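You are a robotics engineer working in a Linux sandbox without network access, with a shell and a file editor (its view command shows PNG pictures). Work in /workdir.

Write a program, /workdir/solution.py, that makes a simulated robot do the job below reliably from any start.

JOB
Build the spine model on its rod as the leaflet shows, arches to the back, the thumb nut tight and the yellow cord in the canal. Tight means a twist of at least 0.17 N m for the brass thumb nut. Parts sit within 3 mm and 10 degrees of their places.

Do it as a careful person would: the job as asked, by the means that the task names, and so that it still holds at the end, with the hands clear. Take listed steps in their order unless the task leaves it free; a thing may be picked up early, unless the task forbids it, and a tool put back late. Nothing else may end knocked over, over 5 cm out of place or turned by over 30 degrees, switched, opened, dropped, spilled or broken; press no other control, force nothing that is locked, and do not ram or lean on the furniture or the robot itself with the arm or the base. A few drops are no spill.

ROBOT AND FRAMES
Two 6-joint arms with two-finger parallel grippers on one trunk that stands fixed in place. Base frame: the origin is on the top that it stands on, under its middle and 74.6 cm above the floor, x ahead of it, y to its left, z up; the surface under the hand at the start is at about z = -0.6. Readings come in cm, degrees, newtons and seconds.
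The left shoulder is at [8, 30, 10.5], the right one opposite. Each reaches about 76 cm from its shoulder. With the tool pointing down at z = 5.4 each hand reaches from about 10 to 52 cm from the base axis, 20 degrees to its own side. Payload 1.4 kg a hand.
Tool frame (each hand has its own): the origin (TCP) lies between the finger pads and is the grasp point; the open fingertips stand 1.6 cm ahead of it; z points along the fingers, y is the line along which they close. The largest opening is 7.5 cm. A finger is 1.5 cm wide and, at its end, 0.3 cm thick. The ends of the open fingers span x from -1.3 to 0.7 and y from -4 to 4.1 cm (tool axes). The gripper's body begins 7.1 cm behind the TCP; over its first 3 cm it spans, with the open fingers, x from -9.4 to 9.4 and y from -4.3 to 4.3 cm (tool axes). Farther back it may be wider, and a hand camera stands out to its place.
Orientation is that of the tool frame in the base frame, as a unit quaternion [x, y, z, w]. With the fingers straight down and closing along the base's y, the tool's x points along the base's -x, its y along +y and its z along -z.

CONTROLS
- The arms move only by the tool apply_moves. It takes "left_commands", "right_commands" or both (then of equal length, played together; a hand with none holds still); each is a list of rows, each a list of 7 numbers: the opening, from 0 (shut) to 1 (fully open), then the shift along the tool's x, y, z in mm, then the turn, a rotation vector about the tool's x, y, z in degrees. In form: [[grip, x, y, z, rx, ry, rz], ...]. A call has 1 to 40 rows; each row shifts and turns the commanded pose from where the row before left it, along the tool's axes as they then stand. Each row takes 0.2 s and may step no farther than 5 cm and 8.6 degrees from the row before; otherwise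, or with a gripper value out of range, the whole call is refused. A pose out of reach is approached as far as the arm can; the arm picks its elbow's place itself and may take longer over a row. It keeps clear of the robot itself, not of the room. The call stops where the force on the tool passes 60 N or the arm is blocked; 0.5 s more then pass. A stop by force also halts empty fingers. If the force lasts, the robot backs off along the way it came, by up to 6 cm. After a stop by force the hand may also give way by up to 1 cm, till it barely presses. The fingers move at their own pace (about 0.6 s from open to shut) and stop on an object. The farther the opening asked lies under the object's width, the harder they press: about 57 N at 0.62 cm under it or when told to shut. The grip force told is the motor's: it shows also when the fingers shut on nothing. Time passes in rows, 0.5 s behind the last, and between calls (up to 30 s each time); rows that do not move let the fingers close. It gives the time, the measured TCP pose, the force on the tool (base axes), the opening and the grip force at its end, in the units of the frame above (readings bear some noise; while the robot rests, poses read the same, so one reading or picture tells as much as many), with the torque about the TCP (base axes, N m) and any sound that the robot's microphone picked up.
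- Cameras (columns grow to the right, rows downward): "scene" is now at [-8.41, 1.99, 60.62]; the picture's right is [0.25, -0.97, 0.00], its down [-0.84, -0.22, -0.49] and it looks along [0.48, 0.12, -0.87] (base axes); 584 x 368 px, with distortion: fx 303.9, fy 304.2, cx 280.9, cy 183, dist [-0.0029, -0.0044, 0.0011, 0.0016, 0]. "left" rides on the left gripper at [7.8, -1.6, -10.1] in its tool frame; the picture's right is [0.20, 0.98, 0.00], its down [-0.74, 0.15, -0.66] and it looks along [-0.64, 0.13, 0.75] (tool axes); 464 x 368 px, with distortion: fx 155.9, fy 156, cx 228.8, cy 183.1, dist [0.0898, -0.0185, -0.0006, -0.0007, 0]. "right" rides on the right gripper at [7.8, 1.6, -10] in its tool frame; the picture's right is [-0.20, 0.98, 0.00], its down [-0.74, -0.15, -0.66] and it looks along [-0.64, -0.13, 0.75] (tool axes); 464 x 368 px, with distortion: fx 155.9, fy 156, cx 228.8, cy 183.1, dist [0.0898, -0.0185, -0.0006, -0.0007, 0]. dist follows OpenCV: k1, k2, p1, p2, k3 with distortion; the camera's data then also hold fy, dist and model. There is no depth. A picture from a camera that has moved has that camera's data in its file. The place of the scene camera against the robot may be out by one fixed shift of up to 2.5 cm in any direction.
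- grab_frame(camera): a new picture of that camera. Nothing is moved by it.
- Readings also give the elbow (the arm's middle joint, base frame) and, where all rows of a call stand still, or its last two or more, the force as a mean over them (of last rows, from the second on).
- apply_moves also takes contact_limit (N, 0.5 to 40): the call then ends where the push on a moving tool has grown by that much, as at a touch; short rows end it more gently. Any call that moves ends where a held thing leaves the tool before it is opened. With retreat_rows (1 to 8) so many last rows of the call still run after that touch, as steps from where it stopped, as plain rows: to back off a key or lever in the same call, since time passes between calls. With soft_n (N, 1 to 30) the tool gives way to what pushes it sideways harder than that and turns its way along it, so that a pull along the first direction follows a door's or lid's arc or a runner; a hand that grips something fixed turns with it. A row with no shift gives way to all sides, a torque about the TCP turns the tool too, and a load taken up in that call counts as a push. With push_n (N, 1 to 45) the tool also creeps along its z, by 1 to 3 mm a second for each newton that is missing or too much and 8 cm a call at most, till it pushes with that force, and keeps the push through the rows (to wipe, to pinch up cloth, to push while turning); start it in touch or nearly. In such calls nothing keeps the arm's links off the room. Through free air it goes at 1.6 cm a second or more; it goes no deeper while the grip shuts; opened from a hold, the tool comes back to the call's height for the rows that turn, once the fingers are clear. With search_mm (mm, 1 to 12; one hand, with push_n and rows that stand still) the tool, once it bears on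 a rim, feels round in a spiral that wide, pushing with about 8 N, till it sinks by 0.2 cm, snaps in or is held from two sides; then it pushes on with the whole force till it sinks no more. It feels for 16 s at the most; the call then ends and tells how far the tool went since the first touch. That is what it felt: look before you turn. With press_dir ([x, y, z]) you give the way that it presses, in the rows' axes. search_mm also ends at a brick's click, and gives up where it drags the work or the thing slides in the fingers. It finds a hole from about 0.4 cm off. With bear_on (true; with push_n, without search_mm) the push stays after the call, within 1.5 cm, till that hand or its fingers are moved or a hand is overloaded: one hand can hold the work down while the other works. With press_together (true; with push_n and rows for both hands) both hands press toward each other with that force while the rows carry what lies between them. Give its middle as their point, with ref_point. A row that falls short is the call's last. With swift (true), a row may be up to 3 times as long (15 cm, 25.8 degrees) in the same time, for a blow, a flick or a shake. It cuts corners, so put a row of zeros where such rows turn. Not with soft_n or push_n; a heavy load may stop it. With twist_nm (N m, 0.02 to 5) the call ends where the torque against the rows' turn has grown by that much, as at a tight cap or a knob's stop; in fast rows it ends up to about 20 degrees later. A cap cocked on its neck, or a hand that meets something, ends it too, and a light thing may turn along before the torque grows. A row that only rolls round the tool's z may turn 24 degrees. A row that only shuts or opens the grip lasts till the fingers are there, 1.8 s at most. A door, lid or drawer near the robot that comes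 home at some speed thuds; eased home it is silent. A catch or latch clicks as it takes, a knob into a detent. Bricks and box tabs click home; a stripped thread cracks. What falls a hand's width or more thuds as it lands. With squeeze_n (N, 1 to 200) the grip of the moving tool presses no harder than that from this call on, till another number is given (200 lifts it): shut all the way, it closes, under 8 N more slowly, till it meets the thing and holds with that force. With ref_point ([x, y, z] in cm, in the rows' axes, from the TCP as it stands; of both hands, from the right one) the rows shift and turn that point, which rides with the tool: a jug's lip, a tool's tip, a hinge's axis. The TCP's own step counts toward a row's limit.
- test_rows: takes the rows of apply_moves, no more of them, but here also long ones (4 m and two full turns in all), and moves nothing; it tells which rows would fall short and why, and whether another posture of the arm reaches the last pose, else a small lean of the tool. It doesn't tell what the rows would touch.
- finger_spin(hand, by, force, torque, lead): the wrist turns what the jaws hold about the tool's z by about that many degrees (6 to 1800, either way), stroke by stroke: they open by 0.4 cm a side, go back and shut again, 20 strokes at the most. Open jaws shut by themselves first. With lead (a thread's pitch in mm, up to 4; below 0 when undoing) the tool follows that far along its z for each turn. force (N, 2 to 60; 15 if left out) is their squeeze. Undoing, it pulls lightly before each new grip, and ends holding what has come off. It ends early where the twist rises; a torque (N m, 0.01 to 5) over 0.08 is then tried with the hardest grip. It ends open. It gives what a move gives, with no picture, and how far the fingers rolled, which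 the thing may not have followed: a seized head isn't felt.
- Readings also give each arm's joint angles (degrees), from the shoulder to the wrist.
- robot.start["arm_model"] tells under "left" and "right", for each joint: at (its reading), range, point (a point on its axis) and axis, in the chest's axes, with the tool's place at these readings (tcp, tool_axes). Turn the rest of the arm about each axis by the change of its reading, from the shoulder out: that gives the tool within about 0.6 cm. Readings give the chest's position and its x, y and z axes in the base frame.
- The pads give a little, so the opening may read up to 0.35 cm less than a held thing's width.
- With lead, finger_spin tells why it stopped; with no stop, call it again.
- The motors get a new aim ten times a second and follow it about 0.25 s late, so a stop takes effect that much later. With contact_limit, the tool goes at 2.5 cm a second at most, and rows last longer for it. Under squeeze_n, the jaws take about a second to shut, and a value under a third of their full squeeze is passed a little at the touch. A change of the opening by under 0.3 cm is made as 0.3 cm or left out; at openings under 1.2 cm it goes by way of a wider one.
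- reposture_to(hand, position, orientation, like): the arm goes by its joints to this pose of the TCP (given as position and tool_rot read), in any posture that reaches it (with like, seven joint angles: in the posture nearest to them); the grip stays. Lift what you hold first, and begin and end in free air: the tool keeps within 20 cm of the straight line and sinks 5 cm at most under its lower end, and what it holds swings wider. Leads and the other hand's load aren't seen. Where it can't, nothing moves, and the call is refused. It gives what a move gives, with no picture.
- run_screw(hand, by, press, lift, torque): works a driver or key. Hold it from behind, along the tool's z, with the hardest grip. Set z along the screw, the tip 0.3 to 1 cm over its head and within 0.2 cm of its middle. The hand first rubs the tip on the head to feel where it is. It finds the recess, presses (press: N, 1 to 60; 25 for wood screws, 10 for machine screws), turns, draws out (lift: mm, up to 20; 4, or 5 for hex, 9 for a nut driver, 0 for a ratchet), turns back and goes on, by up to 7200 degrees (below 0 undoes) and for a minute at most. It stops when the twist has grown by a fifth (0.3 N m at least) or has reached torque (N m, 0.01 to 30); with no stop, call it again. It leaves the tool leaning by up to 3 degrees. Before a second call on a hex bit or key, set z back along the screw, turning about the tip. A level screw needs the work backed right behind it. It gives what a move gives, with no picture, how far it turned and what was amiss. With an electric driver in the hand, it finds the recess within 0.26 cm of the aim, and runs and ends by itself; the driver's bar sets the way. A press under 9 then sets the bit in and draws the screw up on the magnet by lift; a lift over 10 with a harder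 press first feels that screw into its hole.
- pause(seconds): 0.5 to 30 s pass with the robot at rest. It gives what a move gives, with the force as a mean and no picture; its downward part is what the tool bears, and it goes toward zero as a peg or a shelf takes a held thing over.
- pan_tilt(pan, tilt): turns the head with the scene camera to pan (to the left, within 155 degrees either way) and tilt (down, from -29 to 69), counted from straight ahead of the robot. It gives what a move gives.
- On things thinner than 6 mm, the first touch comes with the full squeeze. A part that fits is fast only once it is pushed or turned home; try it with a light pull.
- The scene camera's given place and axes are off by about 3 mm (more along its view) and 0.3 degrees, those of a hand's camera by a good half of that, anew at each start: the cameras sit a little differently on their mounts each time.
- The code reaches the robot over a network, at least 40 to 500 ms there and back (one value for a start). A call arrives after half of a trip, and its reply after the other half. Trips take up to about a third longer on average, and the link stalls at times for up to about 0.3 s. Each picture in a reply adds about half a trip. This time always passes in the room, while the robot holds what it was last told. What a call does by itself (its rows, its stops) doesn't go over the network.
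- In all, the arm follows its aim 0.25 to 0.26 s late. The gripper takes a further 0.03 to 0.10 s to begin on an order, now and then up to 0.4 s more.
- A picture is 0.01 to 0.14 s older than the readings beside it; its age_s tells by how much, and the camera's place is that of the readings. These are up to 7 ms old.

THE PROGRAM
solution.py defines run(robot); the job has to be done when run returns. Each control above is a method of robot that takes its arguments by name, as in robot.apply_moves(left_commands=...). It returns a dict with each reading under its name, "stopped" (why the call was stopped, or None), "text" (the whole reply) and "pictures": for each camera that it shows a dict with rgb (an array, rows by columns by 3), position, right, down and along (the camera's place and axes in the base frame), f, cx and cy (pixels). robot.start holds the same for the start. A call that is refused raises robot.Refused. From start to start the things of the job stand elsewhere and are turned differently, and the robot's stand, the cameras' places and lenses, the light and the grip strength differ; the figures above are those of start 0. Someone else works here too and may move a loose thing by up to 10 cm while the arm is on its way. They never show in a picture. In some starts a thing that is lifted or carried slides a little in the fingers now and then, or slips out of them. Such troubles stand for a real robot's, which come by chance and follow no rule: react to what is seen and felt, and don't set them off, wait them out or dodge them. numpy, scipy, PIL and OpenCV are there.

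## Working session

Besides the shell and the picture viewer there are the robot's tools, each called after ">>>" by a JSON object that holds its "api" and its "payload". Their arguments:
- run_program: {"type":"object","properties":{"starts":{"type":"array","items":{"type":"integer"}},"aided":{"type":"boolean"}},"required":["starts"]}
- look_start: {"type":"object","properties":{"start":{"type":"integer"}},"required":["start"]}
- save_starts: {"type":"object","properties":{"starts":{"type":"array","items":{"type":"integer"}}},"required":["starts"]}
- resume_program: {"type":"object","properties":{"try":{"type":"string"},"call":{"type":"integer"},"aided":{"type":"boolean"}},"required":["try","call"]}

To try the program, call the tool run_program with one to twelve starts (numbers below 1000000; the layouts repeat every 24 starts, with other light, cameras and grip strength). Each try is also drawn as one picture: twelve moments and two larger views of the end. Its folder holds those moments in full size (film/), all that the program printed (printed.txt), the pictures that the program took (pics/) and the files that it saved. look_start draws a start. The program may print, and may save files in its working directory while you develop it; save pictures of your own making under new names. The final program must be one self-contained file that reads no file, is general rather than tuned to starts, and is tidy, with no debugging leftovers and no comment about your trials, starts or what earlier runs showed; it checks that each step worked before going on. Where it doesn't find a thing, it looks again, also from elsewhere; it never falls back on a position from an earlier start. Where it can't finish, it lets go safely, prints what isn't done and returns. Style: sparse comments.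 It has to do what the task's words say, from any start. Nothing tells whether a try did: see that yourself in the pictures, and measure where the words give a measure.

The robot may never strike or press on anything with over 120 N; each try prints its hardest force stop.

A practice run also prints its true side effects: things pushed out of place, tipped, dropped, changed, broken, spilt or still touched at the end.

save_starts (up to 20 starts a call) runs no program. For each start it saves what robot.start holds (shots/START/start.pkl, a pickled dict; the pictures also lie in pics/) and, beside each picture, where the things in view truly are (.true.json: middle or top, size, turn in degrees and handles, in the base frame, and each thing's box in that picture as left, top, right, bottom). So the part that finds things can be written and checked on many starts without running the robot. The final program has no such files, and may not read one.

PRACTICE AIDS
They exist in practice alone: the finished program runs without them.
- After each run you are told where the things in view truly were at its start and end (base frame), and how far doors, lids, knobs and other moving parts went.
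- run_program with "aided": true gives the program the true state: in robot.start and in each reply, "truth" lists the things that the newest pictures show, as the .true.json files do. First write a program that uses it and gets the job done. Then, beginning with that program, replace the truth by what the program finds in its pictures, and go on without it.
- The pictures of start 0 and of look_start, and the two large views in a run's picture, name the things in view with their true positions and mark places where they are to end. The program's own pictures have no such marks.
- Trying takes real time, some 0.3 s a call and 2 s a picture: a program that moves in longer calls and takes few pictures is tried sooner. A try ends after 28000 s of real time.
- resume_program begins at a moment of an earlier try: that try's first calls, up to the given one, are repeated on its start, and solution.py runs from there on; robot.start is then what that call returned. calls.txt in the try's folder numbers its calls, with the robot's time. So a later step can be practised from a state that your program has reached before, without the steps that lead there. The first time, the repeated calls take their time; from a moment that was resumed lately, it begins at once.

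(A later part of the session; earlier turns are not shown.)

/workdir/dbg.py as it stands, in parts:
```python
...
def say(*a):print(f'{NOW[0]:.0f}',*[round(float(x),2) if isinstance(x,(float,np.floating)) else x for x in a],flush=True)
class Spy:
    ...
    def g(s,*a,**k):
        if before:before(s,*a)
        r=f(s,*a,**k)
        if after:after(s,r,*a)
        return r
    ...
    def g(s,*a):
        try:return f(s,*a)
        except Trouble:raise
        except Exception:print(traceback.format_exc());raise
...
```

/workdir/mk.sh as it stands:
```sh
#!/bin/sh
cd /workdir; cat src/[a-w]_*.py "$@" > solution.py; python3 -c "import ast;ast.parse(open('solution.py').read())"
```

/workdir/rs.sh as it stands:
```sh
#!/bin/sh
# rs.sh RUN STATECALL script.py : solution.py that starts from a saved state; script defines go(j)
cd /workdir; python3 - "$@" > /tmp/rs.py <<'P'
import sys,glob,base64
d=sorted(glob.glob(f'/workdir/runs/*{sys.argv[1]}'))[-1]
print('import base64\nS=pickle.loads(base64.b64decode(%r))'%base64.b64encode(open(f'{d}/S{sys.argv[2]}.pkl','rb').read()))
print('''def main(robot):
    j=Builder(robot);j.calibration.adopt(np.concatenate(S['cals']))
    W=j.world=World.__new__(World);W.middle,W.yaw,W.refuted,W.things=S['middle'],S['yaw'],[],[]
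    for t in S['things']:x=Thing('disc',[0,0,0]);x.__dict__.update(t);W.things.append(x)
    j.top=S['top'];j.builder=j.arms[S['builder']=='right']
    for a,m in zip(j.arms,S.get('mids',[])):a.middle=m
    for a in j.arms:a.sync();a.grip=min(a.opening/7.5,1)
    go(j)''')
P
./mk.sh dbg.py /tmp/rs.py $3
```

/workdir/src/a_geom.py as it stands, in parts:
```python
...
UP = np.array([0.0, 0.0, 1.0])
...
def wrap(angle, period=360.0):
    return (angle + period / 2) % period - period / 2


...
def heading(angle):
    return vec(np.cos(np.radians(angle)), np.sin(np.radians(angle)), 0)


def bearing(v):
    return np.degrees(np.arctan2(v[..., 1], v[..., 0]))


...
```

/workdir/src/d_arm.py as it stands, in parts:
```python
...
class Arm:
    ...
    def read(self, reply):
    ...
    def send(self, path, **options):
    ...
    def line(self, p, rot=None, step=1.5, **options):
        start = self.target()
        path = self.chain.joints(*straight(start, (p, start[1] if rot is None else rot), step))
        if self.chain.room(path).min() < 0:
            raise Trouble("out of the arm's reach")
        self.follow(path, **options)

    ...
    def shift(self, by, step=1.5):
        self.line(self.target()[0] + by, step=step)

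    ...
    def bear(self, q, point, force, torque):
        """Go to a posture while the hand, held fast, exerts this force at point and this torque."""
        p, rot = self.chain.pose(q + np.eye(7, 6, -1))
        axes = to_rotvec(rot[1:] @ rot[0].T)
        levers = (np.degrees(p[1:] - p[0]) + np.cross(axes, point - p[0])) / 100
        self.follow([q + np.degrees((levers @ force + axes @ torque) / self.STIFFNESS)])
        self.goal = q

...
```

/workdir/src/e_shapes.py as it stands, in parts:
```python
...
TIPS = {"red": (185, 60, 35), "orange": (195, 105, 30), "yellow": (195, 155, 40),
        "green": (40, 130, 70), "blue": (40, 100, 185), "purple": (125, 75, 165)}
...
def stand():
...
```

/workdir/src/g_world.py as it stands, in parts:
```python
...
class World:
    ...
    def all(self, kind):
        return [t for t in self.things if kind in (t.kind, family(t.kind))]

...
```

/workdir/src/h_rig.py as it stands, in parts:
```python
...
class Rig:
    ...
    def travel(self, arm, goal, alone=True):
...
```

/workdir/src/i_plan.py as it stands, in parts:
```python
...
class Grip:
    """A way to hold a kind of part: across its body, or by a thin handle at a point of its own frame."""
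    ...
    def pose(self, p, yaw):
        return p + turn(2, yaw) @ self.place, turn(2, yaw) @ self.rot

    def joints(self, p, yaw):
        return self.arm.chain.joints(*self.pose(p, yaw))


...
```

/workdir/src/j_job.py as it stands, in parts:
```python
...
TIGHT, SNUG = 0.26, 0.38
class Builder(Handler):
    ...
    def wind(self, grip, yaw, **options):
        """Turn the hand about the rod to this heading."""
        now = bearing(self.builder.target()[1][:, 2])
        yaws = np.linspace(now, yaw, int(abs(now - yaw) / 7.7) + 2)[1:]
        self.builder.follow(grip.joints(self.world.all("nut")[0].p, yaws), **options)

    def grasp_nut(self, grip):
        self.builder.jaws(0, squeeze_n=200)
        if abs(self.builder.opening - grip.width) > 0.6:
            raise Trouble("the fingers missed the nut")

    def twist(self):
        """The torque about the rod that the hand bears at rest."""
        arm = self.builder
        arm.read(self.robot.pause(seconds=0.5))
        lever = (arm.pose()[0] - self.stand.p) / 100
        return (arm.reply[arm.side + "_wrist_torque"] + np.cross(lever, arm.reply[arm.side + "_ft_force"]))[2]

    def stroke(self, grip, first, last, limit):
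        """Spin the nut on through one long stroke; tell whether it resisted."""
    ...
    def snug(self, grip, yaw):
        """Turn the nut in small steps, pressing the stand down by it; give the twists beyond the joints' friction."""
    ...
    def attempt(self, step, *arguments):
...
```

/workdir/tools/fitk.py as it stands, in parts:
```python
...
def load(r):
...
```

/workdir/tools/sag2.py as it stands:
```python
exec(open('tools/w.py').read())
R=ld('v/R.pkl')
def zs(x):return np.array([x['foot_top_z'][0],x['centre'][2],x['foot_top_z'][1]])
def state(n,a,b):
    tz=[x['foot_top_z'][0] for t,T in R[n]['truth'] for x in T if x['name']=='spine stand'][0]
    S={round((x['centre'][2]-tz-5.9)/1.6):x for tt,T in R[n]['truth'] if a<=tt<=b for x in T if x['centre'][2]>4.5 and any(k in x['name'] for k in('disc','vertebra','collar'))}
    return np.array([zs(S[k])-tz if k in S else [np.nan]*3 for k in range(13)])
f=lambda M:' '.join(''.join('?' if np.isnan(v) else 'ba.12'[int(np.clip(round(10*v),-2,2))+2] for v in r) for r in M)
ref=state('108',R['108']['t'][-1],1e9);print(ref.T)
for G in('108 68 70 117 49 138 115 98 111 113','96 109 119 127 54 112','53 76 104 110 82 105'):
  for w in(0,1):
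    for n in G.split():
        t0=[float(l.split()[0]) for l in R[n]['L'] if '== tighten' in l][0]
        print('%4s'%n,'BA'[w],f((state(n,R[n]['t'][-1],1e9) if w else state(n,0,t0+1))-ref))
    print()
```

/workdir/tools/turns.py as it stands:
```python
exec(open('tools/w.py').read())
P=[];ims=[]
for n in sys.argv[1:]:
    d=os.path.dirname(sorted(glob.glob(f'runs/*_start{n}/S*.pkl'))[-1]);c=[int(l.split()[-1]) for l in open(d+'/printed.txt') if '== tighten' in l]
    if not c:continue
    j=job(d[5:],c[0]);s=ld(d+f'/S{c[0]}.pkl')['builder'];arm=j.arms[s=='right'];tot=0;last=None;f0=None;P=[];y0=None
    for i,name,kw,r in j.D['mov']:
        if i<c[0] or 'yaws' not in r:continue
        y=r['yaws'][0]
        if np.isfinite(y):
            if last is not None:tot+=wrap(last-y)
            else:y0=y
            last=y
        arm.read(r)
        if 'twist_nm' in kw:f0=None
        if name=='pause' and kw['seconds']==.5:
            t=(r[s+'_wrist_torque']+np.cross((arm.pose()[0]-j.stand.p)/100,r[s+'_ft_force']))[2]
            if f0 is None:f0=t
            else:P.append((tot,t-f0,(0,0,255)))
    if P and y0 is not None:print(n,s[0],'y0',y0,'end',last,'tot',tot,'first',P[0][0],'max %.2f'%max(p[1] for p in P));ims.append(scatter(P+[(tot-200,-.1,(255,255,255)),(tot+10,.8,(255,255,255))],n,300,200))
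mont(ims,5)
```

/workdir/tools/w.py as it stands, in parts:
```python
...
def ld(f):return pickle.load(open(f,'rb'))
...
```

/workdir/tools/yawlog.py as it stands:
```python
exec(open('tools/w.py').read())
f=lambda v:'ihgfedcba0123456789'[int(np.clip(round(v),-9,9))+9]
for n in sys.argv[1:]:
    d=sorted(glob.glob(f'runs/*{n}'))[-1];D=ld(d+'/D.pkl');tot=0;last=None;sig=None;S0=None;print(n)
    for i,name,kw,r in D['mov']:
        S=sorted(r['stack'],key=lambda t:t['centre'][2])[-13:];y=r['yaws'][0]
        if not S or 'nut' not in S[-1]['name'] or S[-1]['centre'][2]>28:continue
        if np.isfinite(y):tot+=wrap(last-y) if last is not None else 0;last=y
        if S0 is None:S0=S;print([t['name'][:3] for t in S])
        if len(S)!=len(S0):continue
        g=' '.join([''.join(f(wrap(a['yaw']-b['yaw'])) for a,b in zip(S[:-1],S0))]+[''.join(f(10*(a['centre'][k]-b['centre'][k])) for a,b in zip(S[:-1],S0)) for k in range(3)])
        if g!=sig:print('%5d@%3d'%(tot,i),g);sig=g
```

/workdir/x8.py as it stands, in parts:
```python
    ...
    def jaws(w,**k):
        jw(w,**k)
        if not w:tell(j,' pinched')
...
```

```bash
cd /workdir
cat > x10.py <<'E'
def total():
    y=np.array([m[3]['yaws'][0] for m in MOV if m[0]>=N0[0]]);y=y[np.isfinite(y)];return -wrap(np.diff(y)).sum()
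N0=[0]
def state(j,what=''):
    S=sorted(j.builder.reply['stack'],key=lambda t:t['centre'][2])
    say(what,'tot',total(),'tilt',''.join('%x'%t['tilt'] for t in S),'yaw',*['%d'%wrap(t['yaw']+90-round(j.stand.yaw),180) for t in S[:-1]],'z',S[-2]['foot_top_z'],S[-1]['foot_top_z'])
def nutgrip(j):
    arm,nut=j.builder,j.world.all('nut')[0];grip=Grip(arm,'nut',0,55,floor=0.25);yaw=bearing(nut.p-arm.chain.base)
    arm.grip=grip.opening/7.5;j.travel(arm,grip.joints(nut.p+UP-4*heading(yaw),yaw));arm.line(*grip.pose(nut.p,yaw))
    return arm,nut,grip,yaw
def spin_to(j,goal):
    arm,nut,grip,yaw=nutgrip(j)
    for _ in range(35):
        d=np.clip(goal-total(),-90,90)/2
        if abs(d)<5:break
        if j.stroke(grip,yaw+d,yaw-d,0.22 if d>0 else 0.6):say('resisted',total());break
    j.wind(grip,yaw);arm.line(*grip.pose(nut.p+UP-4*heading(yaw),yaw));state(j,'spun')
def wiggle(j,kind='purple'):
    arm,t=j.builder,j.world.all(kind)[0];g=Grip(arm,kind,0,55);y=j.stand.yaw
    arm.grip=g.opening/7.5;j.travel(arm,g.joints(t.p+UP-5*heading(y),y));arm.line(*g.pose(t.p,y));arm.jaws(0,squeeze_n=30);state(j,'gripped');f=j.twist()
    for d in(4,8,0,-4,-8,0):arm.line(*g.pose(t.p,y+d));state(j,'twist %d %.2f'%(d,j.twist()-f))
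    arm.jaws(g.opening);arm.shift(UP-5*heading(y));state(j,'free')
E
cat > /tmp/g.py <<'E'
def go(j):
    j.rod_known=True;wiggle(j);j.attempt(j.mount,'nut');N0[0]=j.robot.n;state(j,'mounted')
    spin_to(j,1450);wiggle(j);spin_to(j,2400)
    if total()>2200:
        spin_to(j,1450);spin_to(j,1000);spin_to(j,2400)
    if total()>2200:
        spin_to(j,-200);spin_to(j,2400)
E
cat x10.py /tmp/g.py > /tmp/x.py; ./rs.sh 041_start111 411 /tmp/x.py
```

```text
(no output)
```

>>> {"api": "resume_program", "payload": {"try": "041_start111", "call": 411, "aided": true}}

```text
start 111: the program ran to its end; ended at 1884 s after 642 calls; force stops 0; side effects: none; picture: runs/044_start111/film.png
truly, at the start (base frame, cm): spinal disc middle [53.7, -31.6, -0.4], turned 20.0 degrees; red tipped vertebra middle [39.8, 16.0, 0.4], turned -76.0 degrees; spinal disc middle [36.8, -55.5, -0.4], turned 14.0 degrees; orange tipped vertebra middle [20.0, -3.8, 0.4], turned -41.0 degrees; spinal disc middle [25.7, -30.1, -0.4], turned -159.0 degrees; yellow tipped vertebra middle [19.7, 33.7, 0.4], turned 55.0 degrees; spinal disc middle [55.1, -14.3, -0.4], turned -39.0 degrees; green tipped vertebra middle [41.4, 4.1, 0.4], turned 86.0 degrees; spinal disc middle [24.1, -58.0, -0.4], turned 2.0 degrees; blue tipped vertebra middle [36.7, 31.0, 0.4], turned -69.0 degrees; spinal disc middle [49.0, -23.8, -0.4], turned 29.0 degrees; purple tipped vertebra middle [25.6, 14.2, 0.3], turned 160.0 degrees; black collar middle [38.9, -32.0, -0.4], turned 72.0 degrees; spinal cord model middle [59.6, -50.0, 0.0], turned -169.0 degrees; brass thumb nut middle [28.7, -47.4, -0.1], turned 85.0 degrees; leaflet middle [59.7, 15.7, 12.4], turned -81.0 degrees
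truly, at the end (base frame, cm): spinal disc middle [36.5, -12.5, 11.7], turned 100.0 degrees; red tipped vertebra middle [39.1, -12.1, 6.8], turned -81.0 degrees; spinal disc middle [36.5, -12.5, 18.2], turned 99.0 degrees; orange tipped vertebra middle [39.2, -12.1, 10.1], turned -80.0 degrees; spinal disc middle [36.6, -12.5, 15.0], turned -81.0 degrees; yellow tipped vertebra middle [39.2, -12.1, 13.4], turned -80.0 degrees; green tipped vertebra middle [39.3, -12.0, 16.6], turned -80.0 degrees; spinal disc middle [36.5, -12.5, 21.3], turned 99.0 degrees; blue tipped vertebra middle [39.3, -12.1, 19.7], turned -81.0 degrees; spinal disc middle [36.5, -12.5, 8.4], turned 100.0 degrees; purple tipped vertebra middle [39.3, -12.0, 22.8], turned -81.0 degrees; black collar middle [36.4, -12.5, 24.3], turned 83.0 degrees; spinal cord model middle [59.6, -50.0, 0.0], turned -169.0 degrees; brass thumb nut middle [36.5, -12.5, 25.5], turned 178.0 degrees; spine stand middle [37.7, -12.3, 12.8], turned -80.0 degrees
```

```bash
cd /workdir; grep -E 'tot|resist|Troub|Error' runs/044_start111/printed.txt | cut -c1-150
```

```text
758 gripped tot -0.0 tilt 001111111111 yaw -1 0 0 0 1 0 1 0 1 0 2 z [21.6, 24.0] [23.9, 24.9]
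762 twist 4 -0.10 tot -0.0 tilt 001111111111 yaw -1 0 0 1 1 0 1 0 1 0 6 z [21.6, 24.1] [23.9, 24.9]
764 twist 8 -0.47 tot -0.0 tilt 001111111100 yaw 0 1 1 1 2 1 2 1 2 1 8 z [21.8, 24.0] [24.0, 24.9]
766 twist 0 0.03 tot -0.0 tilt 001111111000 yaw 0 1 1 1 2 1 2 1 1 1 2 z [21.8, 24.0] [24.0, 24.9]
768 twist -4 0.06 tot -0.0 tilt 001111111100 yaw 0 1 1 1 2 1 2 1 1 1 -2 z [21.7, 24.0] [24.0, 24.9]
770 twist -8 0.16 tot -0.0 tilt 001111111000 yaw 0 1 1 1 2 1 2 1 1 1 -6 z [21.7, 24.0] [24.0, 24.9]
772 twist 0 -0.07 tot -0.0 tilt 000111111111 yaw 0 1 1 1 2 1 2 1 1 1 1 z [21.8, 24.1] [24.0, 24.9]
775 free tot -0.0 tilt 000111111111 yaw 0 1 1 1 2 1 2 1 1 1 1 z [21.6, 24.1] [23.9, 24.9]
802 mounted tot -0.0 tilt 0011111111220 yaw 0 1 1 1 2 1 2 1 1 1 1 -15 z [23.9, 24.9] [25.4, 26.8]
958 spun tot 1444.0 tilt 0011111122220 yaw 0 1 1 1 2 1 2 1 1 1 2 -14 z [23.9, 24.9] [25.0, 26.4]
962 gripped tot 1444.0 tilt 0011111122220 yaw 0 1 1 1 2 1 2 1 1 1 2 -14 z [23.9, 24.9] [25.0, 26.4]
966 twist 4 -0.03 tot 1444.0 tilt 0011111111220 yaw 0 1 1 1 2 1 2 1 2 1 6 -10 z [23.9, 24.9] [25.0, 26.4]
968 twist 8 -0.16 tot 1444.0 tilt 0001111111220 yaw 0 1 1 1 2 1 2 1 2 1 9 -7 z [24.0, 24.9] [25.0, 26.4]
970 twist 0 0.06 tot 1444.0 tilt 0001111112220 yaw 0 1 1 1 2 1 2 1 1 1 2 -14 z [23.9, 24.9] [25.0, 26.4]
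972 twist -4 0.09 tot 1444.0 tilt 0001111111110 yaw 0 1 1 1 2 1 2 1 1 1 -2 -18 z [23.9, 24.9] [25.0, 26.4]
974 twist -8 0.16 tot 1444.0 tilt 0001111111220 yaw 0 1 1 1 2 1 2 1 1 1 -6 -22 z [23.9, 24.9] [25.0, 26.4]
976 twist 0 -0.02 tot 1444.0 tilt 0001111111220 yaw 0 1 1 1 2 1 2 1 1 1 2 -14 z [23.9, 24.9] [25.0, 26.4]
979 free tot 1444.0 tilt 0011111112220 yaw 0 1 1 1 2 1 2 1 1 1 2 -14 z [23.9, 24.9] [25.0, 26.4]
1079 resisted 2315.0
1082 spun tot 2315.0 tilt 0000000000000 yaw -1 0 0 0 1 0 0 -1 -1 -1 0 -17 z [23.9, 24.8] [24.8, 26.2]
1175 spun tot 1450.0 tilt 0001111111220 yaw 0 1 1 1 2 1 2 1 1 1 1 -15 z [23.9, 24.9] [25.0, 26.4]
1224 spun tot 999.0 tilt 0111111111220 yaw 0 1 1 1 2 1 2 1 1 1 2 -15 z [23.9, 24.9] [25.1, 26.5]
1368 resisted 2323.0
1370 spun tot 2323.0 tilt 0000000000000 yaw 0 1 1 1 1 0 1 0 0 0 0 -16 z [23.9, 24.8] [24.8, 26.2]
1634 spun tot -197.0 tilt 0111111122220 yaw 0 1 1 1 2 1 2 1 1 1 1 -15 z [23.9, 24.9] [25.4, 26.8]
1881 resisted 2128.0
1884 spun tot 2128.0 tilt 0000000000000 yaw 0 1 1 1 1 0 1 0 0 0 0 -16 z [23.9, 24.8] [24.8, 26.2]
```

```bash
cd /workdir && cat > tools/zlog.py <<'E'
exec(open('tools/w.py').read())
ref=np.array([[5.6,6.4,8.9,9.7,12.2,13.,15.4,16.2,18.6,19.4,21.7,22.5,24.7,25.6],[6.,7.6,9.3,10.9,12.6,14.2,15.8,17.4,19.,20.6,22.1,23.7,25.2,26.3],[6.4,8.9,9.7,12.2,13.,15.5,16.2,18.7,19.4,21.8,22.5,24.8,25.6,27.0]]).T
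d=sorted(glob.glob(f'runs/*{sys.argv[1]}'))[-1];D=ld(d+'/D.pkl');tot=0;last=None;sig=None
tz=[x['foot_top_z'][0] for t,T in D['truth'] for x in T if x['name']=='spine stand'][0];a,b=map(int,sys.argv[2:4]);K=eval(sys.argv[4]) if sys.argv[4:] else range(14)
for i,name,kw,r in D['mov']:
    S={int(abs(ref[:,1]-x['centre'][2]+tz).argmin()):x for x in r['stack'] if x['centre'][2]-tz<27.2};y=r['yaws'][0]
    if np.isfinite(y) and 13 in S:tot+=wrap(last-y) if last is not None else 0;last=y
    if not S or not a<=i<=b:continue
    g=' '.join(''.join('cba.1234567'[int(np.clip(round(10*(v-tz-w)),-3,7))+3] for v,w in zip((S[k]['foot_top_z'][0],S[k]['centre'][2],S[k]['foot_top_z'][1]),ref[k]))+'%x'%min(S[k]['tilt'],15) if k in S else '????' for k in K)
    if g!=sig and g.count('?')<9:print('%5d@%3d'%(tot,i),g);sig=g
E
python3 tools/zlog.py 044_start111 0 700 '[13]' | tr '\n' ';'; echo;  python3 tools/zlog.py 044_start111 0 700 '[1,2,3,4]' | grep -v '?' | tr '\n' ';'
```

```text
    0@  1 ????;    0@ 34 7771;    0@ 35 6660;  266@ 53 5660;  266@ 54 6660;  357@ 58 5550;  629@ 73 4550;  629@ 74 5550;  629@ 77 4550;  719@ 78 4440; 1081@ 98 3330; 1353@117 2330; 1443@118 2220; 1714@159 1220; 1804@160 1110; 2074@175 .110; 2074@176 1110; 2164@180 ...0; 2044@210 1110; 1683@230 2220; 1358@254 2230; 1358@255 2220; 1358@258 2230; 1268@259 3330;  998@274 3340;  998@275 3330; 1359@298 2220; 1719@318 1110; 2079@338 ..10; 2079@339 ...0; 2079@342 ..10; 2169@343 ...0; 2052@373 1110; 1692@393 2220; 1331@413 3330;  975@433 4440;  618@453 5550;  259@473 6660; -200@511 7770; -110@512 6660;  161@527 5550;  520@547 4440;  879@567 3330; 1240@587 2220; 1602@607 1110; 1965@627 ...0;
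    0@  1 a..0 ...0 a..1 a..1;    0@ 11 a..0 a..0 a..1 a..1;    0@ 17 a..0 ...0 a..0 a..1;    0@ 34 a..0 ...0 a..1 a..1;  266@ 57 a..0 a..1 a..1 a..1;  357@ 62 a..0 ...1 a..1 a..1;  447@ 63 a..0 a..1 a..1 a..1; 1353@113 a..0 ...0 a..1 ...1; 1443@125 a..0 ...0 a..1 a..1; 1443@127 a..0 ...0 a..1 ...1; 1443@130 a..0 ...0 a..0 ...1; 1443@131 a..0 ...0 a..0 a..1; 1443@132 a..0 ...0 a..0 ...1; 1443@135 a..0 ...0 a..0 a..1; 1443@136 a..0 ...0 a..0 ...1; 1443@138 a..0 ...0 a..0 a..1; 1443@139 a..0 ...0 a..1 ...1; 1623@150 a..0 ...0 a..0 ...1; 1623@154 a..0 ...0 a..1 ...1; 1714@155 a..0 ...0 a..0 ...1; 1714@159 a..0 ...0 a..1 ...1; 1804@160 a..0 ...0 a..0 ...1; 1984@170 a..0 ...0 a..0 a..1; 1984@174 a..0 ...0 a..0 ...1; 2074@175 a..0 ...0 a..0 a..0; 2074@176 ...0 ...0 a..0 a..0; 2074@179 ...0 ...0 a..0 ...0; 2164@180 ...0 ...0 a..0 a..0; 2164@184 ...0 ...0 a..0 ...0; 2254@185 ...0 ...0 a..0 aaa0; 2314@190 ...0 aaa0 a..0 aaa0; 2224@200 ...0 ...0 a..0 aaa0; 2134@205 ...0 ...0 ...0 ...0; 2134@206 ...0 ...0 a..0 ...0; 2134@209 ...0 ...0 ...0 ...0; 2044@210 ...0 ...0 a..0 ...0; 1683@230 a..0 ...0 a..0 ...0; 1593@235 a..0 ...0 a..0 ...1; 1178@264 a..0 ...0 a..1 a..1; 1087@273 a..0 a..0 a..1 a..1;  998@274 a..0 a..1 a..1 a..1; 1269@293 a..0 ...0 a..1 ...1; 1719@322 a..0 ...0 a..0 ...1; 1899@328 a..0 ...0 a..1 ...1; 1989@333 a..0 ...0 a..0 a..1; 2079@338 a..0 ...0 a..0 a..0; 2079@342 ...0 ...0 a..0 a..0; 2259@348 ...0 ...0 a..0 aaa0; 2322@353 ...0 aaa0 a..0 aaa0; 2232@363 ...0 ...0 a..0 aaa0; 2142@368 ...0 ...0 ...0 ...0; 2052@373 ...0 ...0 a..0 ...0; 1692@393 a..0 ...0 a..0 ...0; 1510@403 a..0 ...0 a..0 ...1; 1241@418 a..0 ...0 a..1 a..1; 1065@432 a..0 ...1 a..1 a..1;  887@438 a..0 a..1 a..1 a..1;  -10@492 a..0 a..1 a.11 a..1; -200@511 a..0 a..1 a..1 a..1;  -22@517 a..0 a..1 a.11 a..1;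 1150@582 a..0 ...0 a..1 ...1; 1784@617 a..0 ...0 a..0 a..1; 1784@621 a..0 ...0 a..0 ...1; 1874@622 a..0 ...0 a..0 a..1; 1874@623 a..0 ...0 a..0 a..0; 1965@628 ...0 ...0 a..0 a..0; 2055@632 ...0 ...0 a..0 aaa0; 2127@637 a..0 aaa0 a..0 aaa0;
```

```bash
cd /workdir
cat >> x10.py <<'E'
def yaws(j):
    S=j.builder.reply['stack'];z=min(t['centre'][2] for t in S if 'red' in t['name']);Y=np.full(13,np.nan)
    for t in S:
        if 'nut' not in t['name']:Y[min(round((t['centre'][2]-z)/1.62)+1,12)]=t['yaw']
    return Y
def test(j,kind,press=0):
    arm,t=j.builder,j.world.all(kind)[0];g=Grip(arm,kind,0,67);y=j.stand.yaw;p=t.p-0.7*UP
    arm.grip=g.opening/7.5;j.travel(arm,g.joints(p-5*heading(y),y));arm.line(*g.pose(p,y));arm.jaws(0,squeeze_n=60 if press else 25);Y=[]
    for d in(3,-3,0):arm.line(*g.pose(p,y+d));Y.append(yaws(j))
    say(kind,'moved',*['%.0f'%v for v in wrap(Y[0]-Y[1])])
    if press:
        for f in(5,-press,0):arm.bear(g.joints(p,y),p,f*UP,0*UP);state(j,'press %d'%f)
    arm.jaws(g.opening);arm.shift(-5*heading(y));state(j,'free')
E
cat > /tmp/g.py <<'E'
def go(j):
    j.rod_known=True;j.attempt(j.mount,'nut');N0[0]=j.robot.n;state(j,'mounted')
    spin_to(j,1400)
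    for k in list(TIPS)[::-1]:j.attempt(test,j,k)
    for k in TIPS:j.attempt(test,j,k,20)
    for k in list(TIPS)[::-1]:j.attempt(test,j,k)
    spin_to(j,2250)
E
cat x10.py /tmp/g.py > /tmp/x.py; ./rs.sh 041_start111 411 /tmp/x.py; grep -n "def travel" -A22 src/h_rig.py
```

```text
34:    def travel(self, arm, goal, alone=True):
35-        other = self.other(arm)
36-        if alone:
37-            self.park(other)
38-        load = self.held.balls() if self.held and self.held.grip.arm is arm else None
39-        body, others = Body(arm.chain, max(arm.opening, arm.grip * Arm.SPAN), load), self.balls(other, other.q)
40-        blocks = [b for b in self.world.obstacles() if b[-1] > 2.7]
41-        ends = np.array([arm.goal, goal])
42-
43-        def gap(q):
44-            return np.minimum(body.clearance(q, blocks, others), body.height(q) - 2.0)
45-
46-        def free(q):
47-            return gap(q) > np.minimum(margin, (at_ends + margin / 30 * abs(q[:, None] - ends).max(-1)).min(-1))
48-
49-        at_ends = gap(ends) - 0.3
50-        for margin in (2.5, 1.0):
51-            corners = route(arm.chain, *ends, free)
52-            if corners:
53-                return arm.swing(corners)
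54-        raise Trouble("no free way for the arm")
55-
56-    def park(self, arm):
```

>>> {"api": "resume_program", "payload": {"try": "041_start111", "call": 411, "aided": true}}

```text
start 111: the program ran to its end; ended at 1232 s after 321 calls; force stops 0; side effects: none; picture: runs/045_start111/film.png
truly, at the start (base frame, cm): spinal disc middle [53.7, -31.6, -0.4], turned 20.0 degrees; red tipped vertebra middle [39.8, 16.0, 0.4], turned -76.0 degrees; spinal disc middle [36.8, -55.5, -0.4], turned 14.0 degrees; orange tipped vertebra middle [20.0, -3.8, 0.4], turned -41.0 degrees; spinal disc middle [25.7, -30.1, -0.4], turned -159.0 degrees; yellow tipped vertebra middle [19.7, 33.7, 0.4], turned 55.0 degrees; spinal disc middle [55.1, -14.3, -0.4], turned -39.0 degrees; green tipped vertebra middle [41.4, 4.1, 0.4], turned 86.0 degrees; spinal disc middle [24.1, -58.0, -0.4], turned 2.0 degrees; blue tipped vertebra middle [36.7, 31.0, 0.4], turned -69.0 degrees; spinal disc middle [49.0, -23.8, -0.4], turned 29.0 degrees; purple tipped vertebra middle [25.6, 14.2, 0.3], turned 160.0 degrees; black collar middle [38.9, -32.0, -0.4], turned 72.0 degrees; spinal cord model middle [59.6, -50.0, 0.0], turned -169.0 degrees; brass thumb nut middle [28.7, -47.4, -0.1], turned 85.0 degrees; leaflet middle [59.7, 15.7, 12.4], turned -81.0 degrees
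truly, at the end (base frame, cm): spinal disc middle [36.5, -12.4, 11.7], turned 98.0 degrees; red tipped vertebra middle [39.2, -12.0, 6.8], turned -81.0 degrees; spinal disc middle [36.5, -12.4, 18.2], turned 95.0 degrees; orange tipped vertebra middle [39.3, -12.1, 10.1], turned -82.0 degrees; spinal disc middle [36.5, -12.4, 15.0], turned -86.0 degrees; yellow tipped vertebra middle [39.3, -12.0, 13.4], turned -82.0 degrees; green tipped vertebra middle [39.3, -12.0, 16.6], turned -82.0 degrees; spinal disc middle [36.5, -12.4, 21.3], turned 98.0 degrees; blue tipped vertebra middle [39.3, -12.0, 19.8], turned -82.0 degrees; spinal disc middle [36.6, -12.4, 8.5], turned 100.0 degrees; purple tipped vertebra middle [39.3, -12.0, 22.8], turned -82.0 degrees; black collar middle [36.5, -12.4, 24.4], turned 82.0 degrees; spinal cord model middle [59.6, -50.0, 0.0], turned -169.0 degrees; brass thumb nut middle [36.5, -12.4, 25.5], turned 54.0 degrees; spine stand middle [37.7, -12.2, 12.8], turned -81.0 degrees
```

```bash
cd /workdir; grep -E 'tot|resist|Troub|Error|moved' runs/045_start111/printed.txt | grep -v 'press [05]' | sed -E 's/ z .*//; s/tot 1[0-9.]+//' | cut -c1-150
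```

```text
783 mounted tot -0.0 tilt 0011111111110 yaw -1 0 0 0 1 0 1 0 1 0 0 -16
936 spun  tilt 0011111122220 yaw -1 0 0 1 1 0 1 0 0 0 0 -16
944 purple moved nan 0 0 0 0 0 0 0 0 1 0 6 6
946 free  tilt 0011111122220 yaw -1 0 0 1 1 0 1 0 0 0 1 -15
953 blue moved nan 0 0 0 1 0 0 0 0 4 6 6 6
955 free  tilt 0001111112220 yaw -1 0 0 1 1 0 1 0 1 0 1 -16
962 green moved nan 0 0 0 1 1 1 6 6 6 6 7 6
965 free  tilt 0011111122220 yaw -1 0 0 1 1 0 1 -1 0 -1 0 -17
971 yellow moved nan 0 0 0 2 6 6 6 6 5 5 6 6
974 free  tilt 0001111111220 yaw -1 0 0 -1 0 -1 0 -1 -1 -2 -1 -17
980 orange moved nan 0 4 6 6 6 6 6 6 6 6 6 5
983 free  tilt 0011111111220 yaw -1 -1 0 -1 0 -1 0 -1 -1 -1 -1 -17
990 red moved nan 5 6 6 6 5 6 6 6 6 6 6 5
992 free  tilt 0011111122220 yaw -1 -1 0 -1 0 -1 0 -1 0 -1 -1 -17
999 red moved nan 6 5 5 5 5 5 5 5 6 6 6 5
1001 press -20  tilt 1111111111220 yaw -1 -2 -1 -2 -1 -2 0 -1 -1 -2 -1 -17
1006 free  tilt 0011111112220 yaw -1 -2 -1 -2 -1 -2 0 -1 -1 -2 -1 -17
1012 orange moved nan 0 1 5 5 5 5 6 6 5 5 5 6
1015 press -20  tilt 0111111122220 yaw -1 1 0 -1 0 -1 0 -1 0 -1 0 -17
1019 free  tilt 0111111111220 yaw -1 1 0 -1 0 -1 0 -1 0 -1 0 -17
1026 yellow moved nan 1 0 1 1 5 6 6 6 6 6 6 6
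1030 press -20  tilt 0111111122220 yaw 0 1 0 -1 0 -2 0 -1 -1 -1 -1 -17
1034 free  tilt 0111111222220 yaw 0 1 -1 -1 0 -2 0 -1 0 -1 0 -17
1041 green moved nan 0 0 1 1 0 3 5 6 5 6 5 6
1044 press -20  tilt 0111222222220 yaw 0 1 0 0 0 -3 0 -1 0 0 0 -16
1048 free  tilt 1111112222220 yaw 0 1 -1 0 0 -3 0 -1 0 -1 0 -16
1055 blue moved nan 0 0 1 1 0 0 0 6 5 5 6 6
1058 press -20  tilt 0111222222330 yaw 0 1 0 0 0 -3 0 -1 1 0 1 -16
1062 free  tilt 1111222222220 yaw 0 1 -1 0 0 -3 0 -1 1 0 1 -16
1069 purple moved nan 0 0 0 1 0 0 0 1 1 0 6 6
1072 press -20  tilt 0111122222330 yaw 0 1 -1 0 0 -3 0 -1 0 0 1 -16
1076 free  tilt 1111122222220 yaw 0 1 -1 0 0 -3 0 -1 0 0 1 -16
1083 purple moved nan 0 0 0 1 0 0 0 0 0 0 6 6
1085 free  tilt 1111122222330 yaw 0 1 -1 -1 0 -3 0 -1 0 0 1 -16
1092 blue moved nan 0 0 0 1 0 0 0 3 6 6 6 6
1094 free  tilt 1111112222220 yaw 0 1 -1 0 0 -3 0 -3 0 0 1 -15
1101 green moved nan 0 0 1 1 0 2 5 5 6 6 6 6
1104 free  tilt 1111112222220 yaw 0 1 -1 -1 0 -4 0 -3 0 1 1 -15
1110 yellow moved nan 0 0 1 0 6 5 5 5 5 5 5 5
1113 free  tilt 1111122222220 yaw 0 1 0 0 0 -3 0 -3 1 1 2 -15
1119 orange moved nan 0 1 6 6 6 5 6 6 6 5 6 6
1122 free  tilt 1111112222220 yaw 0 2 0 0 0 -3 0 -3 0 0 1 -16
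1129 red moved nan 5 5 5 5 5 5 6 6 6 5 6 5
1131 free  tilt 0111112222220 yaw 0 2 -1 0 -1 -4 -1 -3 0 0 1 -16
1232 spun tot 2249.0 tilt 0000000000000 yaw 0 1 -1 -1 -1 -5 -1 -4 -1 -1 -1 -17
```

```bash
cd /workdir
python3 - <<'E'
import pickle,numpy as np
D=pickle.load(open('runs/045_start111/D.pkl','rb'))
print([int(m[3]['yaws'][0]) for m in D['mov'] if 975<m[3]['clock']<1010 and np.isfinite(m[3]['yaws'][0])])
E
cat > /tmp/g.py <<'E'
def go(j):
    j.rod_known=True;j.attempt(j.mount,'nut');N0[0]=j.robot.n;state(j,'mounted')
    for k in('purple','yellow'):j.attempt(test,j,k,10)
    spin_to(j,1400)
    for k in('purple','green','orange'):j.attempt(test,j,k)
    spin_to(j,2250)
    for k in('purple','green'):j.attempt(test,j,k)
E
cat x10.py /tmp/g.py > /tmp/x.py; ./rs.sh 041_start117 416 /tmp/x.py
```

```text
[-177, -177, -177, -177, -177, -177, -177, -177, -177, -177, -177, -177, -177, -177, -177, -177, -177, -177, -177, -177, -177, -177, -177, -177, -177, -177, -177, -177, -177]
```

>>> {"api": "resume_program", "payload": {"try": "041_start117", "call": 416, "aided": true}}

```text
start 117: the program ran to its end; ended at 1126 s after 226 calls; force stops 0; side effects: none; picture: runs/046_start117/film.png
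truly, at the start (base frame, cm): spinal disc middle [36.8, -6.6, 0.0], turned -92.0 degrees; red tipped vertebra middle [42.1, 54.2, 0.8], turned -47.0 degrees; spinal disc middle [14.6, -8.4, 0.0], turned 141.0 degrees; orange tipped vertebra middle [28.6, 36.1, 0.8], turned 0.0 degrees; spinal disc middle [30.5, -20.2, 0.0], turned 0.0 degrees; yellow tipped vertebra middle [24.6, 64.0, 0.8], turned -27.0 degrees; spinal disc middle [26.1, 6.2, 0.0], turned 134.0 degrees; green tipped vertebra middle [41.7, 37.9, 0.8], turned -48.0 degrees; spinal disc middle [9.0, 5.5, 0.0], turned -123.0 degrees; blue tipped vertebra middle [37.6, 71.3, 0.8], turned -5.0 degrees; spinal disc middle [21.1, -24.8, 0.0], turned -178.0 degrees; purple tipped vertebra middle [21.6, 50.4, 0.7], turned 82.0 degrees; black collar middle [23.3, 19.0, 0.0], turned 93.0 degrees; spinal cord model middle [52.7, -3.6, 0.4], turned -121.0 degrees; brass thumb nut middle [44.9, 5.7, 0.3], turned 122.0 degrees; spine stand middle [35.4, 20.1, 13.2], turned -90.0 degrees
truly, at the end (base frame, cm): red tipped vertebra middle [36.9, 20.1, 7.2], turned -90.0 degrees; spinal disc middle [34.2, 20.0, 15.4], turned -92.0 degrees; orange tipped vertebra middle [36.9, 20.0, 10.5], turned -92.0 degrees; spinal disc middle [34.2, 20.0, 18.6], turned 90.0 degrees; yellow tipped vertebra middle [36.9, 20.0, 13.8], turned -90.0 degrees; green tipped vertebra middle [37.0, 20.0, 17.0], turned -92.0 degrees; spinal disc middle [34.2, 20.1, 12.2], turned -91.0 degrees; blue tipped vertebra middle [37.0, 20.0, 20.2], turned -91.0 degrees; spinal disc middle [34.2, 20.0, 21.7], turned -90.0 degrees; purple tipped vertebra middle [37.0, 20.1, 23.3], turned -89.0 degrees; black collar middle [34.2, 20.1, 24.8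], turned 158.0 degrees; spinal cord model middle [52.7, -3.6, 0.4], turned -121.0 degrees; brass thumb nut middle [34.2, 20.1, 25.9], turned 155.0 degrees; spine stand middle [35.4, 20.1, 13.2], turned -90.0 degrees; leaflet middle [60.8, 47.6, 12.8], turned -92.0 degrees; cord holder middle [43.8, -18.9, 3.5], turned -90.0 degrees
```

```bash
cd /workdir; grep -E 'tot|resist|Troub|Error|moved' runs/046_start117/printed.txt | grep -v 'press [05]' | cut -c1-150
```

```text
789 mounted tot -0.0 tilt 00000000000000 yaw 1 0 1 0 0 1 0 -1 0 -1 0 0 68 z [24.3, 25.2] [25.8, 27.2]
797 purple moved 0 0 0 0 0 0 0 0 0 0 0 5 6
800 press -10 tot 1.0 tilt 00000000001110 yaw 1 0 1 0 0 1 0 -1 0 -1 0 0 68 z [24.2, 25.2] [25.8, 27.2]
804 free tot 1.0 tilt 00000000000000 yaw 1 0 1 0 0 1 0 -1 0 -1 0 1 68 z [24.3, 25.2] [25.8, 27.2]
811 yellow moved 0 0 0 0 0 6 6 5 5 5 5 4 5
814 press -10 tot 1.0 tilt 00000000000000 yaw 1 0 1 0 1 1 0 -1 0 0 1 2 69 z [24.3, 25.2] [25.8, 27.2]
818 free tot 1.0 tilt 00000000000000 yaw 1 0 1 0 1 1 0 -1 1 0 1 2 69 z [24.3, 25.2] [25.8, 27.2]
981 spun tot 1401.0 tilt 00000000000000 yaw 1 0 1 0 1 1 0 -1 1 0 2 2 70 z [24.3, 25.3] [25.4, 26.8]
989 purple moved 0 0 0 0 0 0 0 0 0 0 0 5 6
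992 free tot 1401.0 tilt 00000000000000 yaw 1 0 1 0 1 1 0 -1 1 0 2 3 71 z [24.3, 25.2] [25.4, 26.8]
999 green moved 0 0 0 0 0 0 0 6 5 5 6 6 6
1002 free tot 1401.0 tilt 00000000000000 yaw 1 0 1 0 1 1 0 0 1 0 1 2 70 z [24.3, 25.2] [25.4, 26.8]
1010 orange moved 0 0 0 5 6 5 5 5 5 5 5 5 5
1012 free tot 1401.0 tilt 00000000000000 yaw 2 2 5 0 0 1 0 0 1 0 1 2 70 z [24.3, 25.2] [25.4, 26.8]
1103 resisted 2138.0
1106 spun tot 2138.0 tilt 00000000000000 yaw 2 2 5 0 0 1 0 0 1 0 1 2 69 z [24.3, 25.2] [25.2, 26.6]
1113 purple moved 3 3 3 3 3 3 3 3 3 4 5 5 5
1116 free tot 2138.0 tilt 00000000000000 yaw 2 1 4 -1 -1 0 -1 -1 0 -1 1 2 69 z [24.3, 25.2] [25.2, 26.6]
1123 green moved 5 6 6 6 5 5 6 6 5 6 6 5 5
1126 free tot 2138.0 tilt 00000000000000 yaw 1 0 3 -2 -1 0 -2 -2 0 -1 0 1 68 z [24.3, 25.2] [25.2, 26.6]
```

```bash
cd /workdir
cat > tools/strokes.py <<'E'
exec(open('tools/w.py').read())
for n in sys.argv[1:]:
    d=sorted(glob.glob(f'runs/*{n}'))[-1];D=ld(d+'/D.pkl');tot=0;last=None;o=[];keys=set()
    for i,name,kw,r in D['mov']:
        keys|=set(r);y=r['yaws'][0]
        if 'twist_nm' in kw and last is None:last=prev
        if np.isfinite(y):
            prev=y
            if last is not None:tot+=wrap(last-y);last=y
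        if 'twist_nm' in kw and tot>1700:
            s='left' if 'left_commands' in kw else 'right';o.append('%d:%d/%d%s'%(tot,100*r[s+'_wrist_torque'][2],r[s+'_ft_force'][2],'!'*bool(r['stopped'])))
    print(n,*o[:24])
print([k for k in keys if not k.startswith(('left','right'))])
E
python3 tools/strokes.py 040_start138 040_start127 041_start105 041_start113 041_start115 044_start111 040_start108 040_start109 041_start117
```

```text
040_start138 1789:-4/0 1894:9/0 2000:12/0 2105:1/0 2172:-6/0! 2220:-17/0! 2268:-7/0!
040_start127 1800:9/0 1906:11/0 2012:8/0 2119:10/0 2223:8/0 2253:-6/0! 2305:-9/0! 2358:-20/0!
041_start105 1711:-1/0 1818:9/0 1926:9/0 2032:6/0 2140:9/0 2246:6/0 2316:-9/1! 2370:-12/0! 2415:-15/0!
041_start113 1793:2/0 1894:11/0 1999:9/0 2109:9/0 2208:3/-1 2270:2/1! 2324:9/0! 2367:1/0! 2405:-12/0!
041_start115 1710:8/0 1812:7/0 1917:8/0 2036:-1/0 2127:10/0 2215:1/1! 2260:-31/0! 2310:-11/-1! 2362:-10/0!
044_start111 1715:7/0 1805:7/0 1895:4/0 1985:9/0 2075:3/0 2165:9/0 2255:9/0 2315:-9/1! 2225:-12/-2 2135:-8/-1 2045:-10/0 1955:-3/0 1865:-11/-1 1774:-9/0 1720:6/0 1810:5/0 1900:14/0 1990:6/0 2080:7/0 2170:9/0 2260:17/0 2323:-9/0! 2233:-9/0 2143:-5/0
040_start108 1713:9/0 1803:14/0 1893:5/0 1983:7/-1 2072:3/0 2134:5/0!
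040_start109 1797:8/0 1902:4/0 2012:8/0 2110:7/0 2131:-11/0! 2171:-11/0!
041_start117 1757:9/0 1847:1/0 1937:7/0 2026:7/0 2117:4/0 2135:-11/0!
['head pan, tilt', 'clock', 'chest axes', 'yaws', 'stopped', 'stopped in row 5 (left hand)', 'chest position']
```

```bash
cd /workdir && python3 tools/turns.py 138 127 115 113 105 111 108 109 110 119 >/dev/null 2>&1
```

```text
(no output)
```

View /workdir/v/a.png

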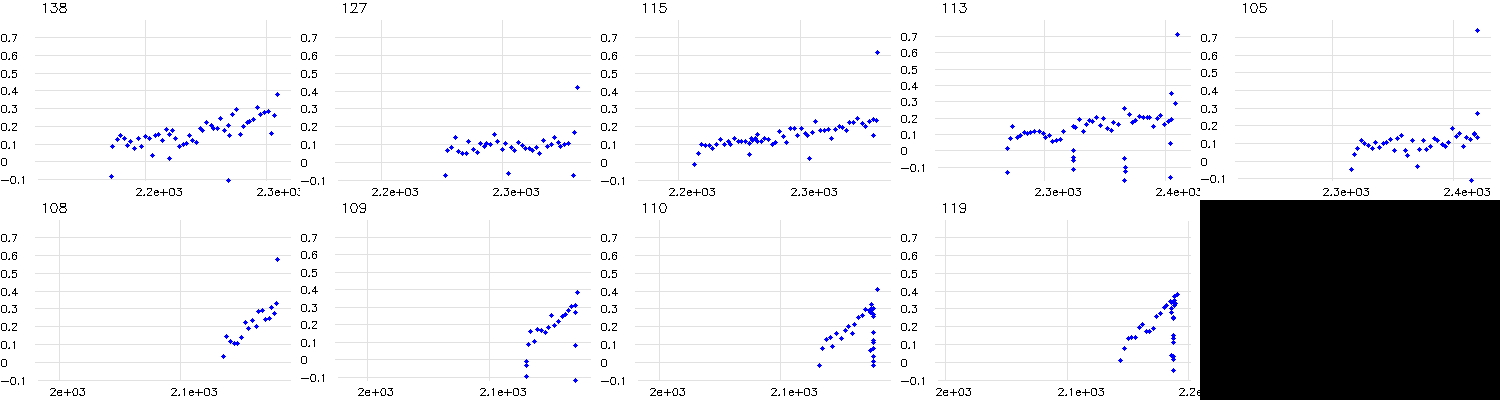

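```bash
cd /workdir && cat > tools/felt.py <<'E'
exec(open('tools/w.py').read())
for n in sys.argv[1:]:
    d=sorted(glob.glob(f'runs/*{n}'))[-1];D=ld(d+'/D.pkl');o=[];f0=None;s=None
    for i,name,kw,r in D['mov']:
        if name=='apply_moves':s='left' if 'left_commands' in kw else 'right'
        if 'twist_nm' in kw and (o or r['stopped']):o.append('\n  S'+(r['stopped'] or ' '*15+'--')[15:17])
        if name=='pause' and kw['seconds']==.5:
            t=r[s+'_wrist_torque'][2]
            if r[s+'_opening']>3 or f0 is None:f0=t;o.append('|')
            else:o.append('%d'%(100*(t-f0)))
    print(n,*o)
E
python3 tools/felt.py 036_start54 037_start82 038_start98 038_start112 039_start112 040_start108 037_start76 038_start96 038_start104
```

```text
036_start54 
  S2  | -8 13 13 11 11 9 13 9 12 14 14 14 12 11 
  S3  | -3 15 15 14 13 16 12 41 44
037_start82 
  S12 | 12 22 24 21 20 23 15 16 20 27 32
038_start98 
  S14 | 8 11 15 14 13 17 16 18 22 16 21 14 17 16 
  S3  | -4 5 6 1 15 14 14 16 16 17 15 18 17 16 
  S3  | -2 10 3 0 -7 13 18 19 19 26 24 12 15 12
038_start112 
  S14 | -5 2 11 10 10 9 11 10 7 12 15 11 9 12 
  S2  | -6 15 14 15 14 14 20 14 11 15 17 16 18 17 
  S2  | -4 7 13 13 19 18 18 18 37
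039_start112 | -10 6 3 3 8 5 10 5 6 11 10 9 9 8 | -11 8 11 6 9 10 12 14 15 13 10 13 15 13 | -12 6 6 10 13 15 12 13 14 14 46 | 12 74
040_start108 
  S9  | 3 13 11 10 10 15 21 19 23 20 28 28 23 24 30 27 33 56
037_start76 
  S12 | 0 2 10 6 6 10 17 17 19 24 24 34
038_start96 
  S6  | -5 -4 -3 4 9 19 22 27 19 23 24 24 30 31
038_start104 
  S4  | 0 14 18 21 24 18 17 27 30
```

```bash
cd /workdir
cat > /tmp/g.py <<'E'
def go(j):
    j.rod_known=True;j.attempt(j.mount,'nut');N0[0]=j.robot.n;state(j,'mounted')
    j.attempt(j.lay_cord);j.world.things=[t for t in j.world.things if t.kind!='cord']
    spin_to(j,1400);spin_to(j,2250)
    arm,nut,grip,yaw=nutgrip(j)
    global SNUG,TIGHT
    SNUG=0.55;TIGHT=0.45
    for _ in range(2):
        F=j.snug(grip,yaw);say('snug',np.array(F));state(j)
        if F[-1]>SNUG:break
    j.wind(grip,yaw-31);j.wind(grip,yaw-24);f=j.twist();j.grasp_nut(grip);F=[]
    for s in range(-24,0,2):arm.bear(grip.joints(nut.p,yaw+s),nut.p,-10*UP,0*UP);F.append('%d:%.2f'%(total(),j.twist()-f))
    say('undo',*F);arm.send([arm.q]);arm.jaws(grip.opening)
E
cat x10.py /tmp/g.py > /tmp/x.py; ./rs.sh 041_start117 416 /tmp/x.py
```

```text
(no output)
```

>>> {"api": "resume_program", "payload": {"try": "041_start117", "call": 416, "aided": true}}

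```text
start 117: the program ran to its end; ended at 1183 s after 267 calls; force stops 0; side effects: none; picture: runs/047_start117/film.png
truly, at the start (base frame, cm): spinal disc middle [36.8, -6.6, 0.0], turned -92.0 degrees; red tipped vertebra middle [42.1, 54.2, 0.8], turned -47.0 degrees; spinal disc middle [14.6, -8.4, 0.0], turned 141.0 degrees; orange tipped vertebra middle [28.6, 36.1, 0.8], turned 0.0 degrees; spinal disc middle [30.5, -20.2, 0.0], turned 0.0 degrees; yellow tipped vertebra middle [24.6, 64.0, 0.8], turned -27.0 degrees; spinal disc middle [26.1, 6.2, 0.0], turned 134.0 degrees; green tipped vertebra middle [41.7, 37.9, 0.8], turned -48.0 degrees; spinal disc middle [9.0, 5.5, 0.0], turned -123.0 degrees; blue tipped vertebra middle [37.6, 71.3, 0.8], turned -5.0 degrees; spinal disc middle [21.1, -24.8, 0.0], turned -178.0 degrees; purple tipped vertebra middle [21.6, 50.4, 0.7], turned 82.0 degrees; black collar middle [23.3, 19.0, 0.0], turned 93.0 degrees; spinal cord model middle [52.7, -3.6, 0.4], turned -121.0 degrees; brass thumb nut middle [44.9, 5.7, 0.3], turned 122.0 degrees; spine stand middle [35.4, 20.1, 13.2], turned -90.0 degrees
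truly, at the end (base frame, cm): spinal disc middle [34.3, 20.1, 8.9], turned -90.0 degrees; red tipped vertebra middle [37.0, 20.1, 7.2], turned -90.0 degrees; spinal disc middle [34.2, 20.1, 15.4], turned -90.0 degrees; orange tipped vertebra middle [36.9, 20.1, 10.5], turned -90.0 degrees; spinal disc middle [34.3, 20.1, 18.6], turned 90.0 degrees; yellow tipped vertebra middle [37.0, 20.1, 13.8], turned -89.0 degrees; spinal disc middle [34.3, 20.1, 5.6], turned -90.0 degrees; green tipped vertebra middle [37.0, 20.0, 17.0], turned -92.0 degrees; spinal disc middle [34.2, 20.1, 12.2], turned -90.0 degrees; blue tipped vertebra middle [37.1, 20.0, 20.2], turned -92.0 degrees; spinal disc middle [34.2, 20.1, 21.7], turned -91.0 degrees; purple tipped vertebra middle [37.1, 20.1, 23.2], turned -91.0 degrees; black collar middle [34.3, 20.1, 24.8], turned 156.0 degrees; spinal cord model middle [37.0, 19.7, 21.5], turned 105.0 degrees; brass thumb nut middle [34.2, 20.1, 25.9], turned 122.0 degrees; spine stand middle [35.4, 20.1, 13.2], turned -90.0 degrees
```

```bash
cd /workdir; grep -E 'tot|resist|Troub|Error|moved|snug|undo|final' runs/047_start117/printed.txt | cut -c1-250
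```

```text
774 mounted tot -0.0 tilt 00000000000000 yaw 1 0 1 0 0 1 0 -1 0 -1 0 0 68 z [24.3, 25.2] [25.8, 27.2]
858 final ('purple ti', [37.1, 20.1, 23.1], -90.0, 4) ('spinal co', [37.2, 19.9, 21.4], 116.0, 3) ('brass thu', [34.2, 20.1, 26.5], 132.0, 0)
1022 spun tot 1400.0 tilt 00000000000440 yaw 1 0 1 0 0 1 0 -1 0 0 1 0 68 z [24.3, 25.4] [25.4, 26.8]
1112 resisted 2135.0
1115 spun tot 2135.0 tilt 00000000000000 yaw 1 0 1 0 0 1 0 -1 1 0 1 1 68 z [24.3, 25.2] [25.2, 26.6]
1164 snug 0.39
1164 snug [ 0.   -0.15  0.09  0.1   0.2   0.17  0.18  0.23  0.21  0.23  0.33  0.27  0.27  0.35  0.33  0.32  0.39  0.3   0.28]
1164  tot 2167.0 tilt 00000000000000 yaw 1 0 1 0 0 1 0 -1 0 0 1 0 68 z [24.3, 25.2] [25.2, 26.6]
    F=j.snug(grip,yaw);say('snug',np.array(F));state(j)
  File "solution.py", line 1721, in snug
    raise Trouble(f"the {self.side} arm stopped: {why}")
<run_path>.Trouble: the left arm stopped: stopped in row 1 (left hand): the held thing left the tool; the commanded pose is now the measured one
```

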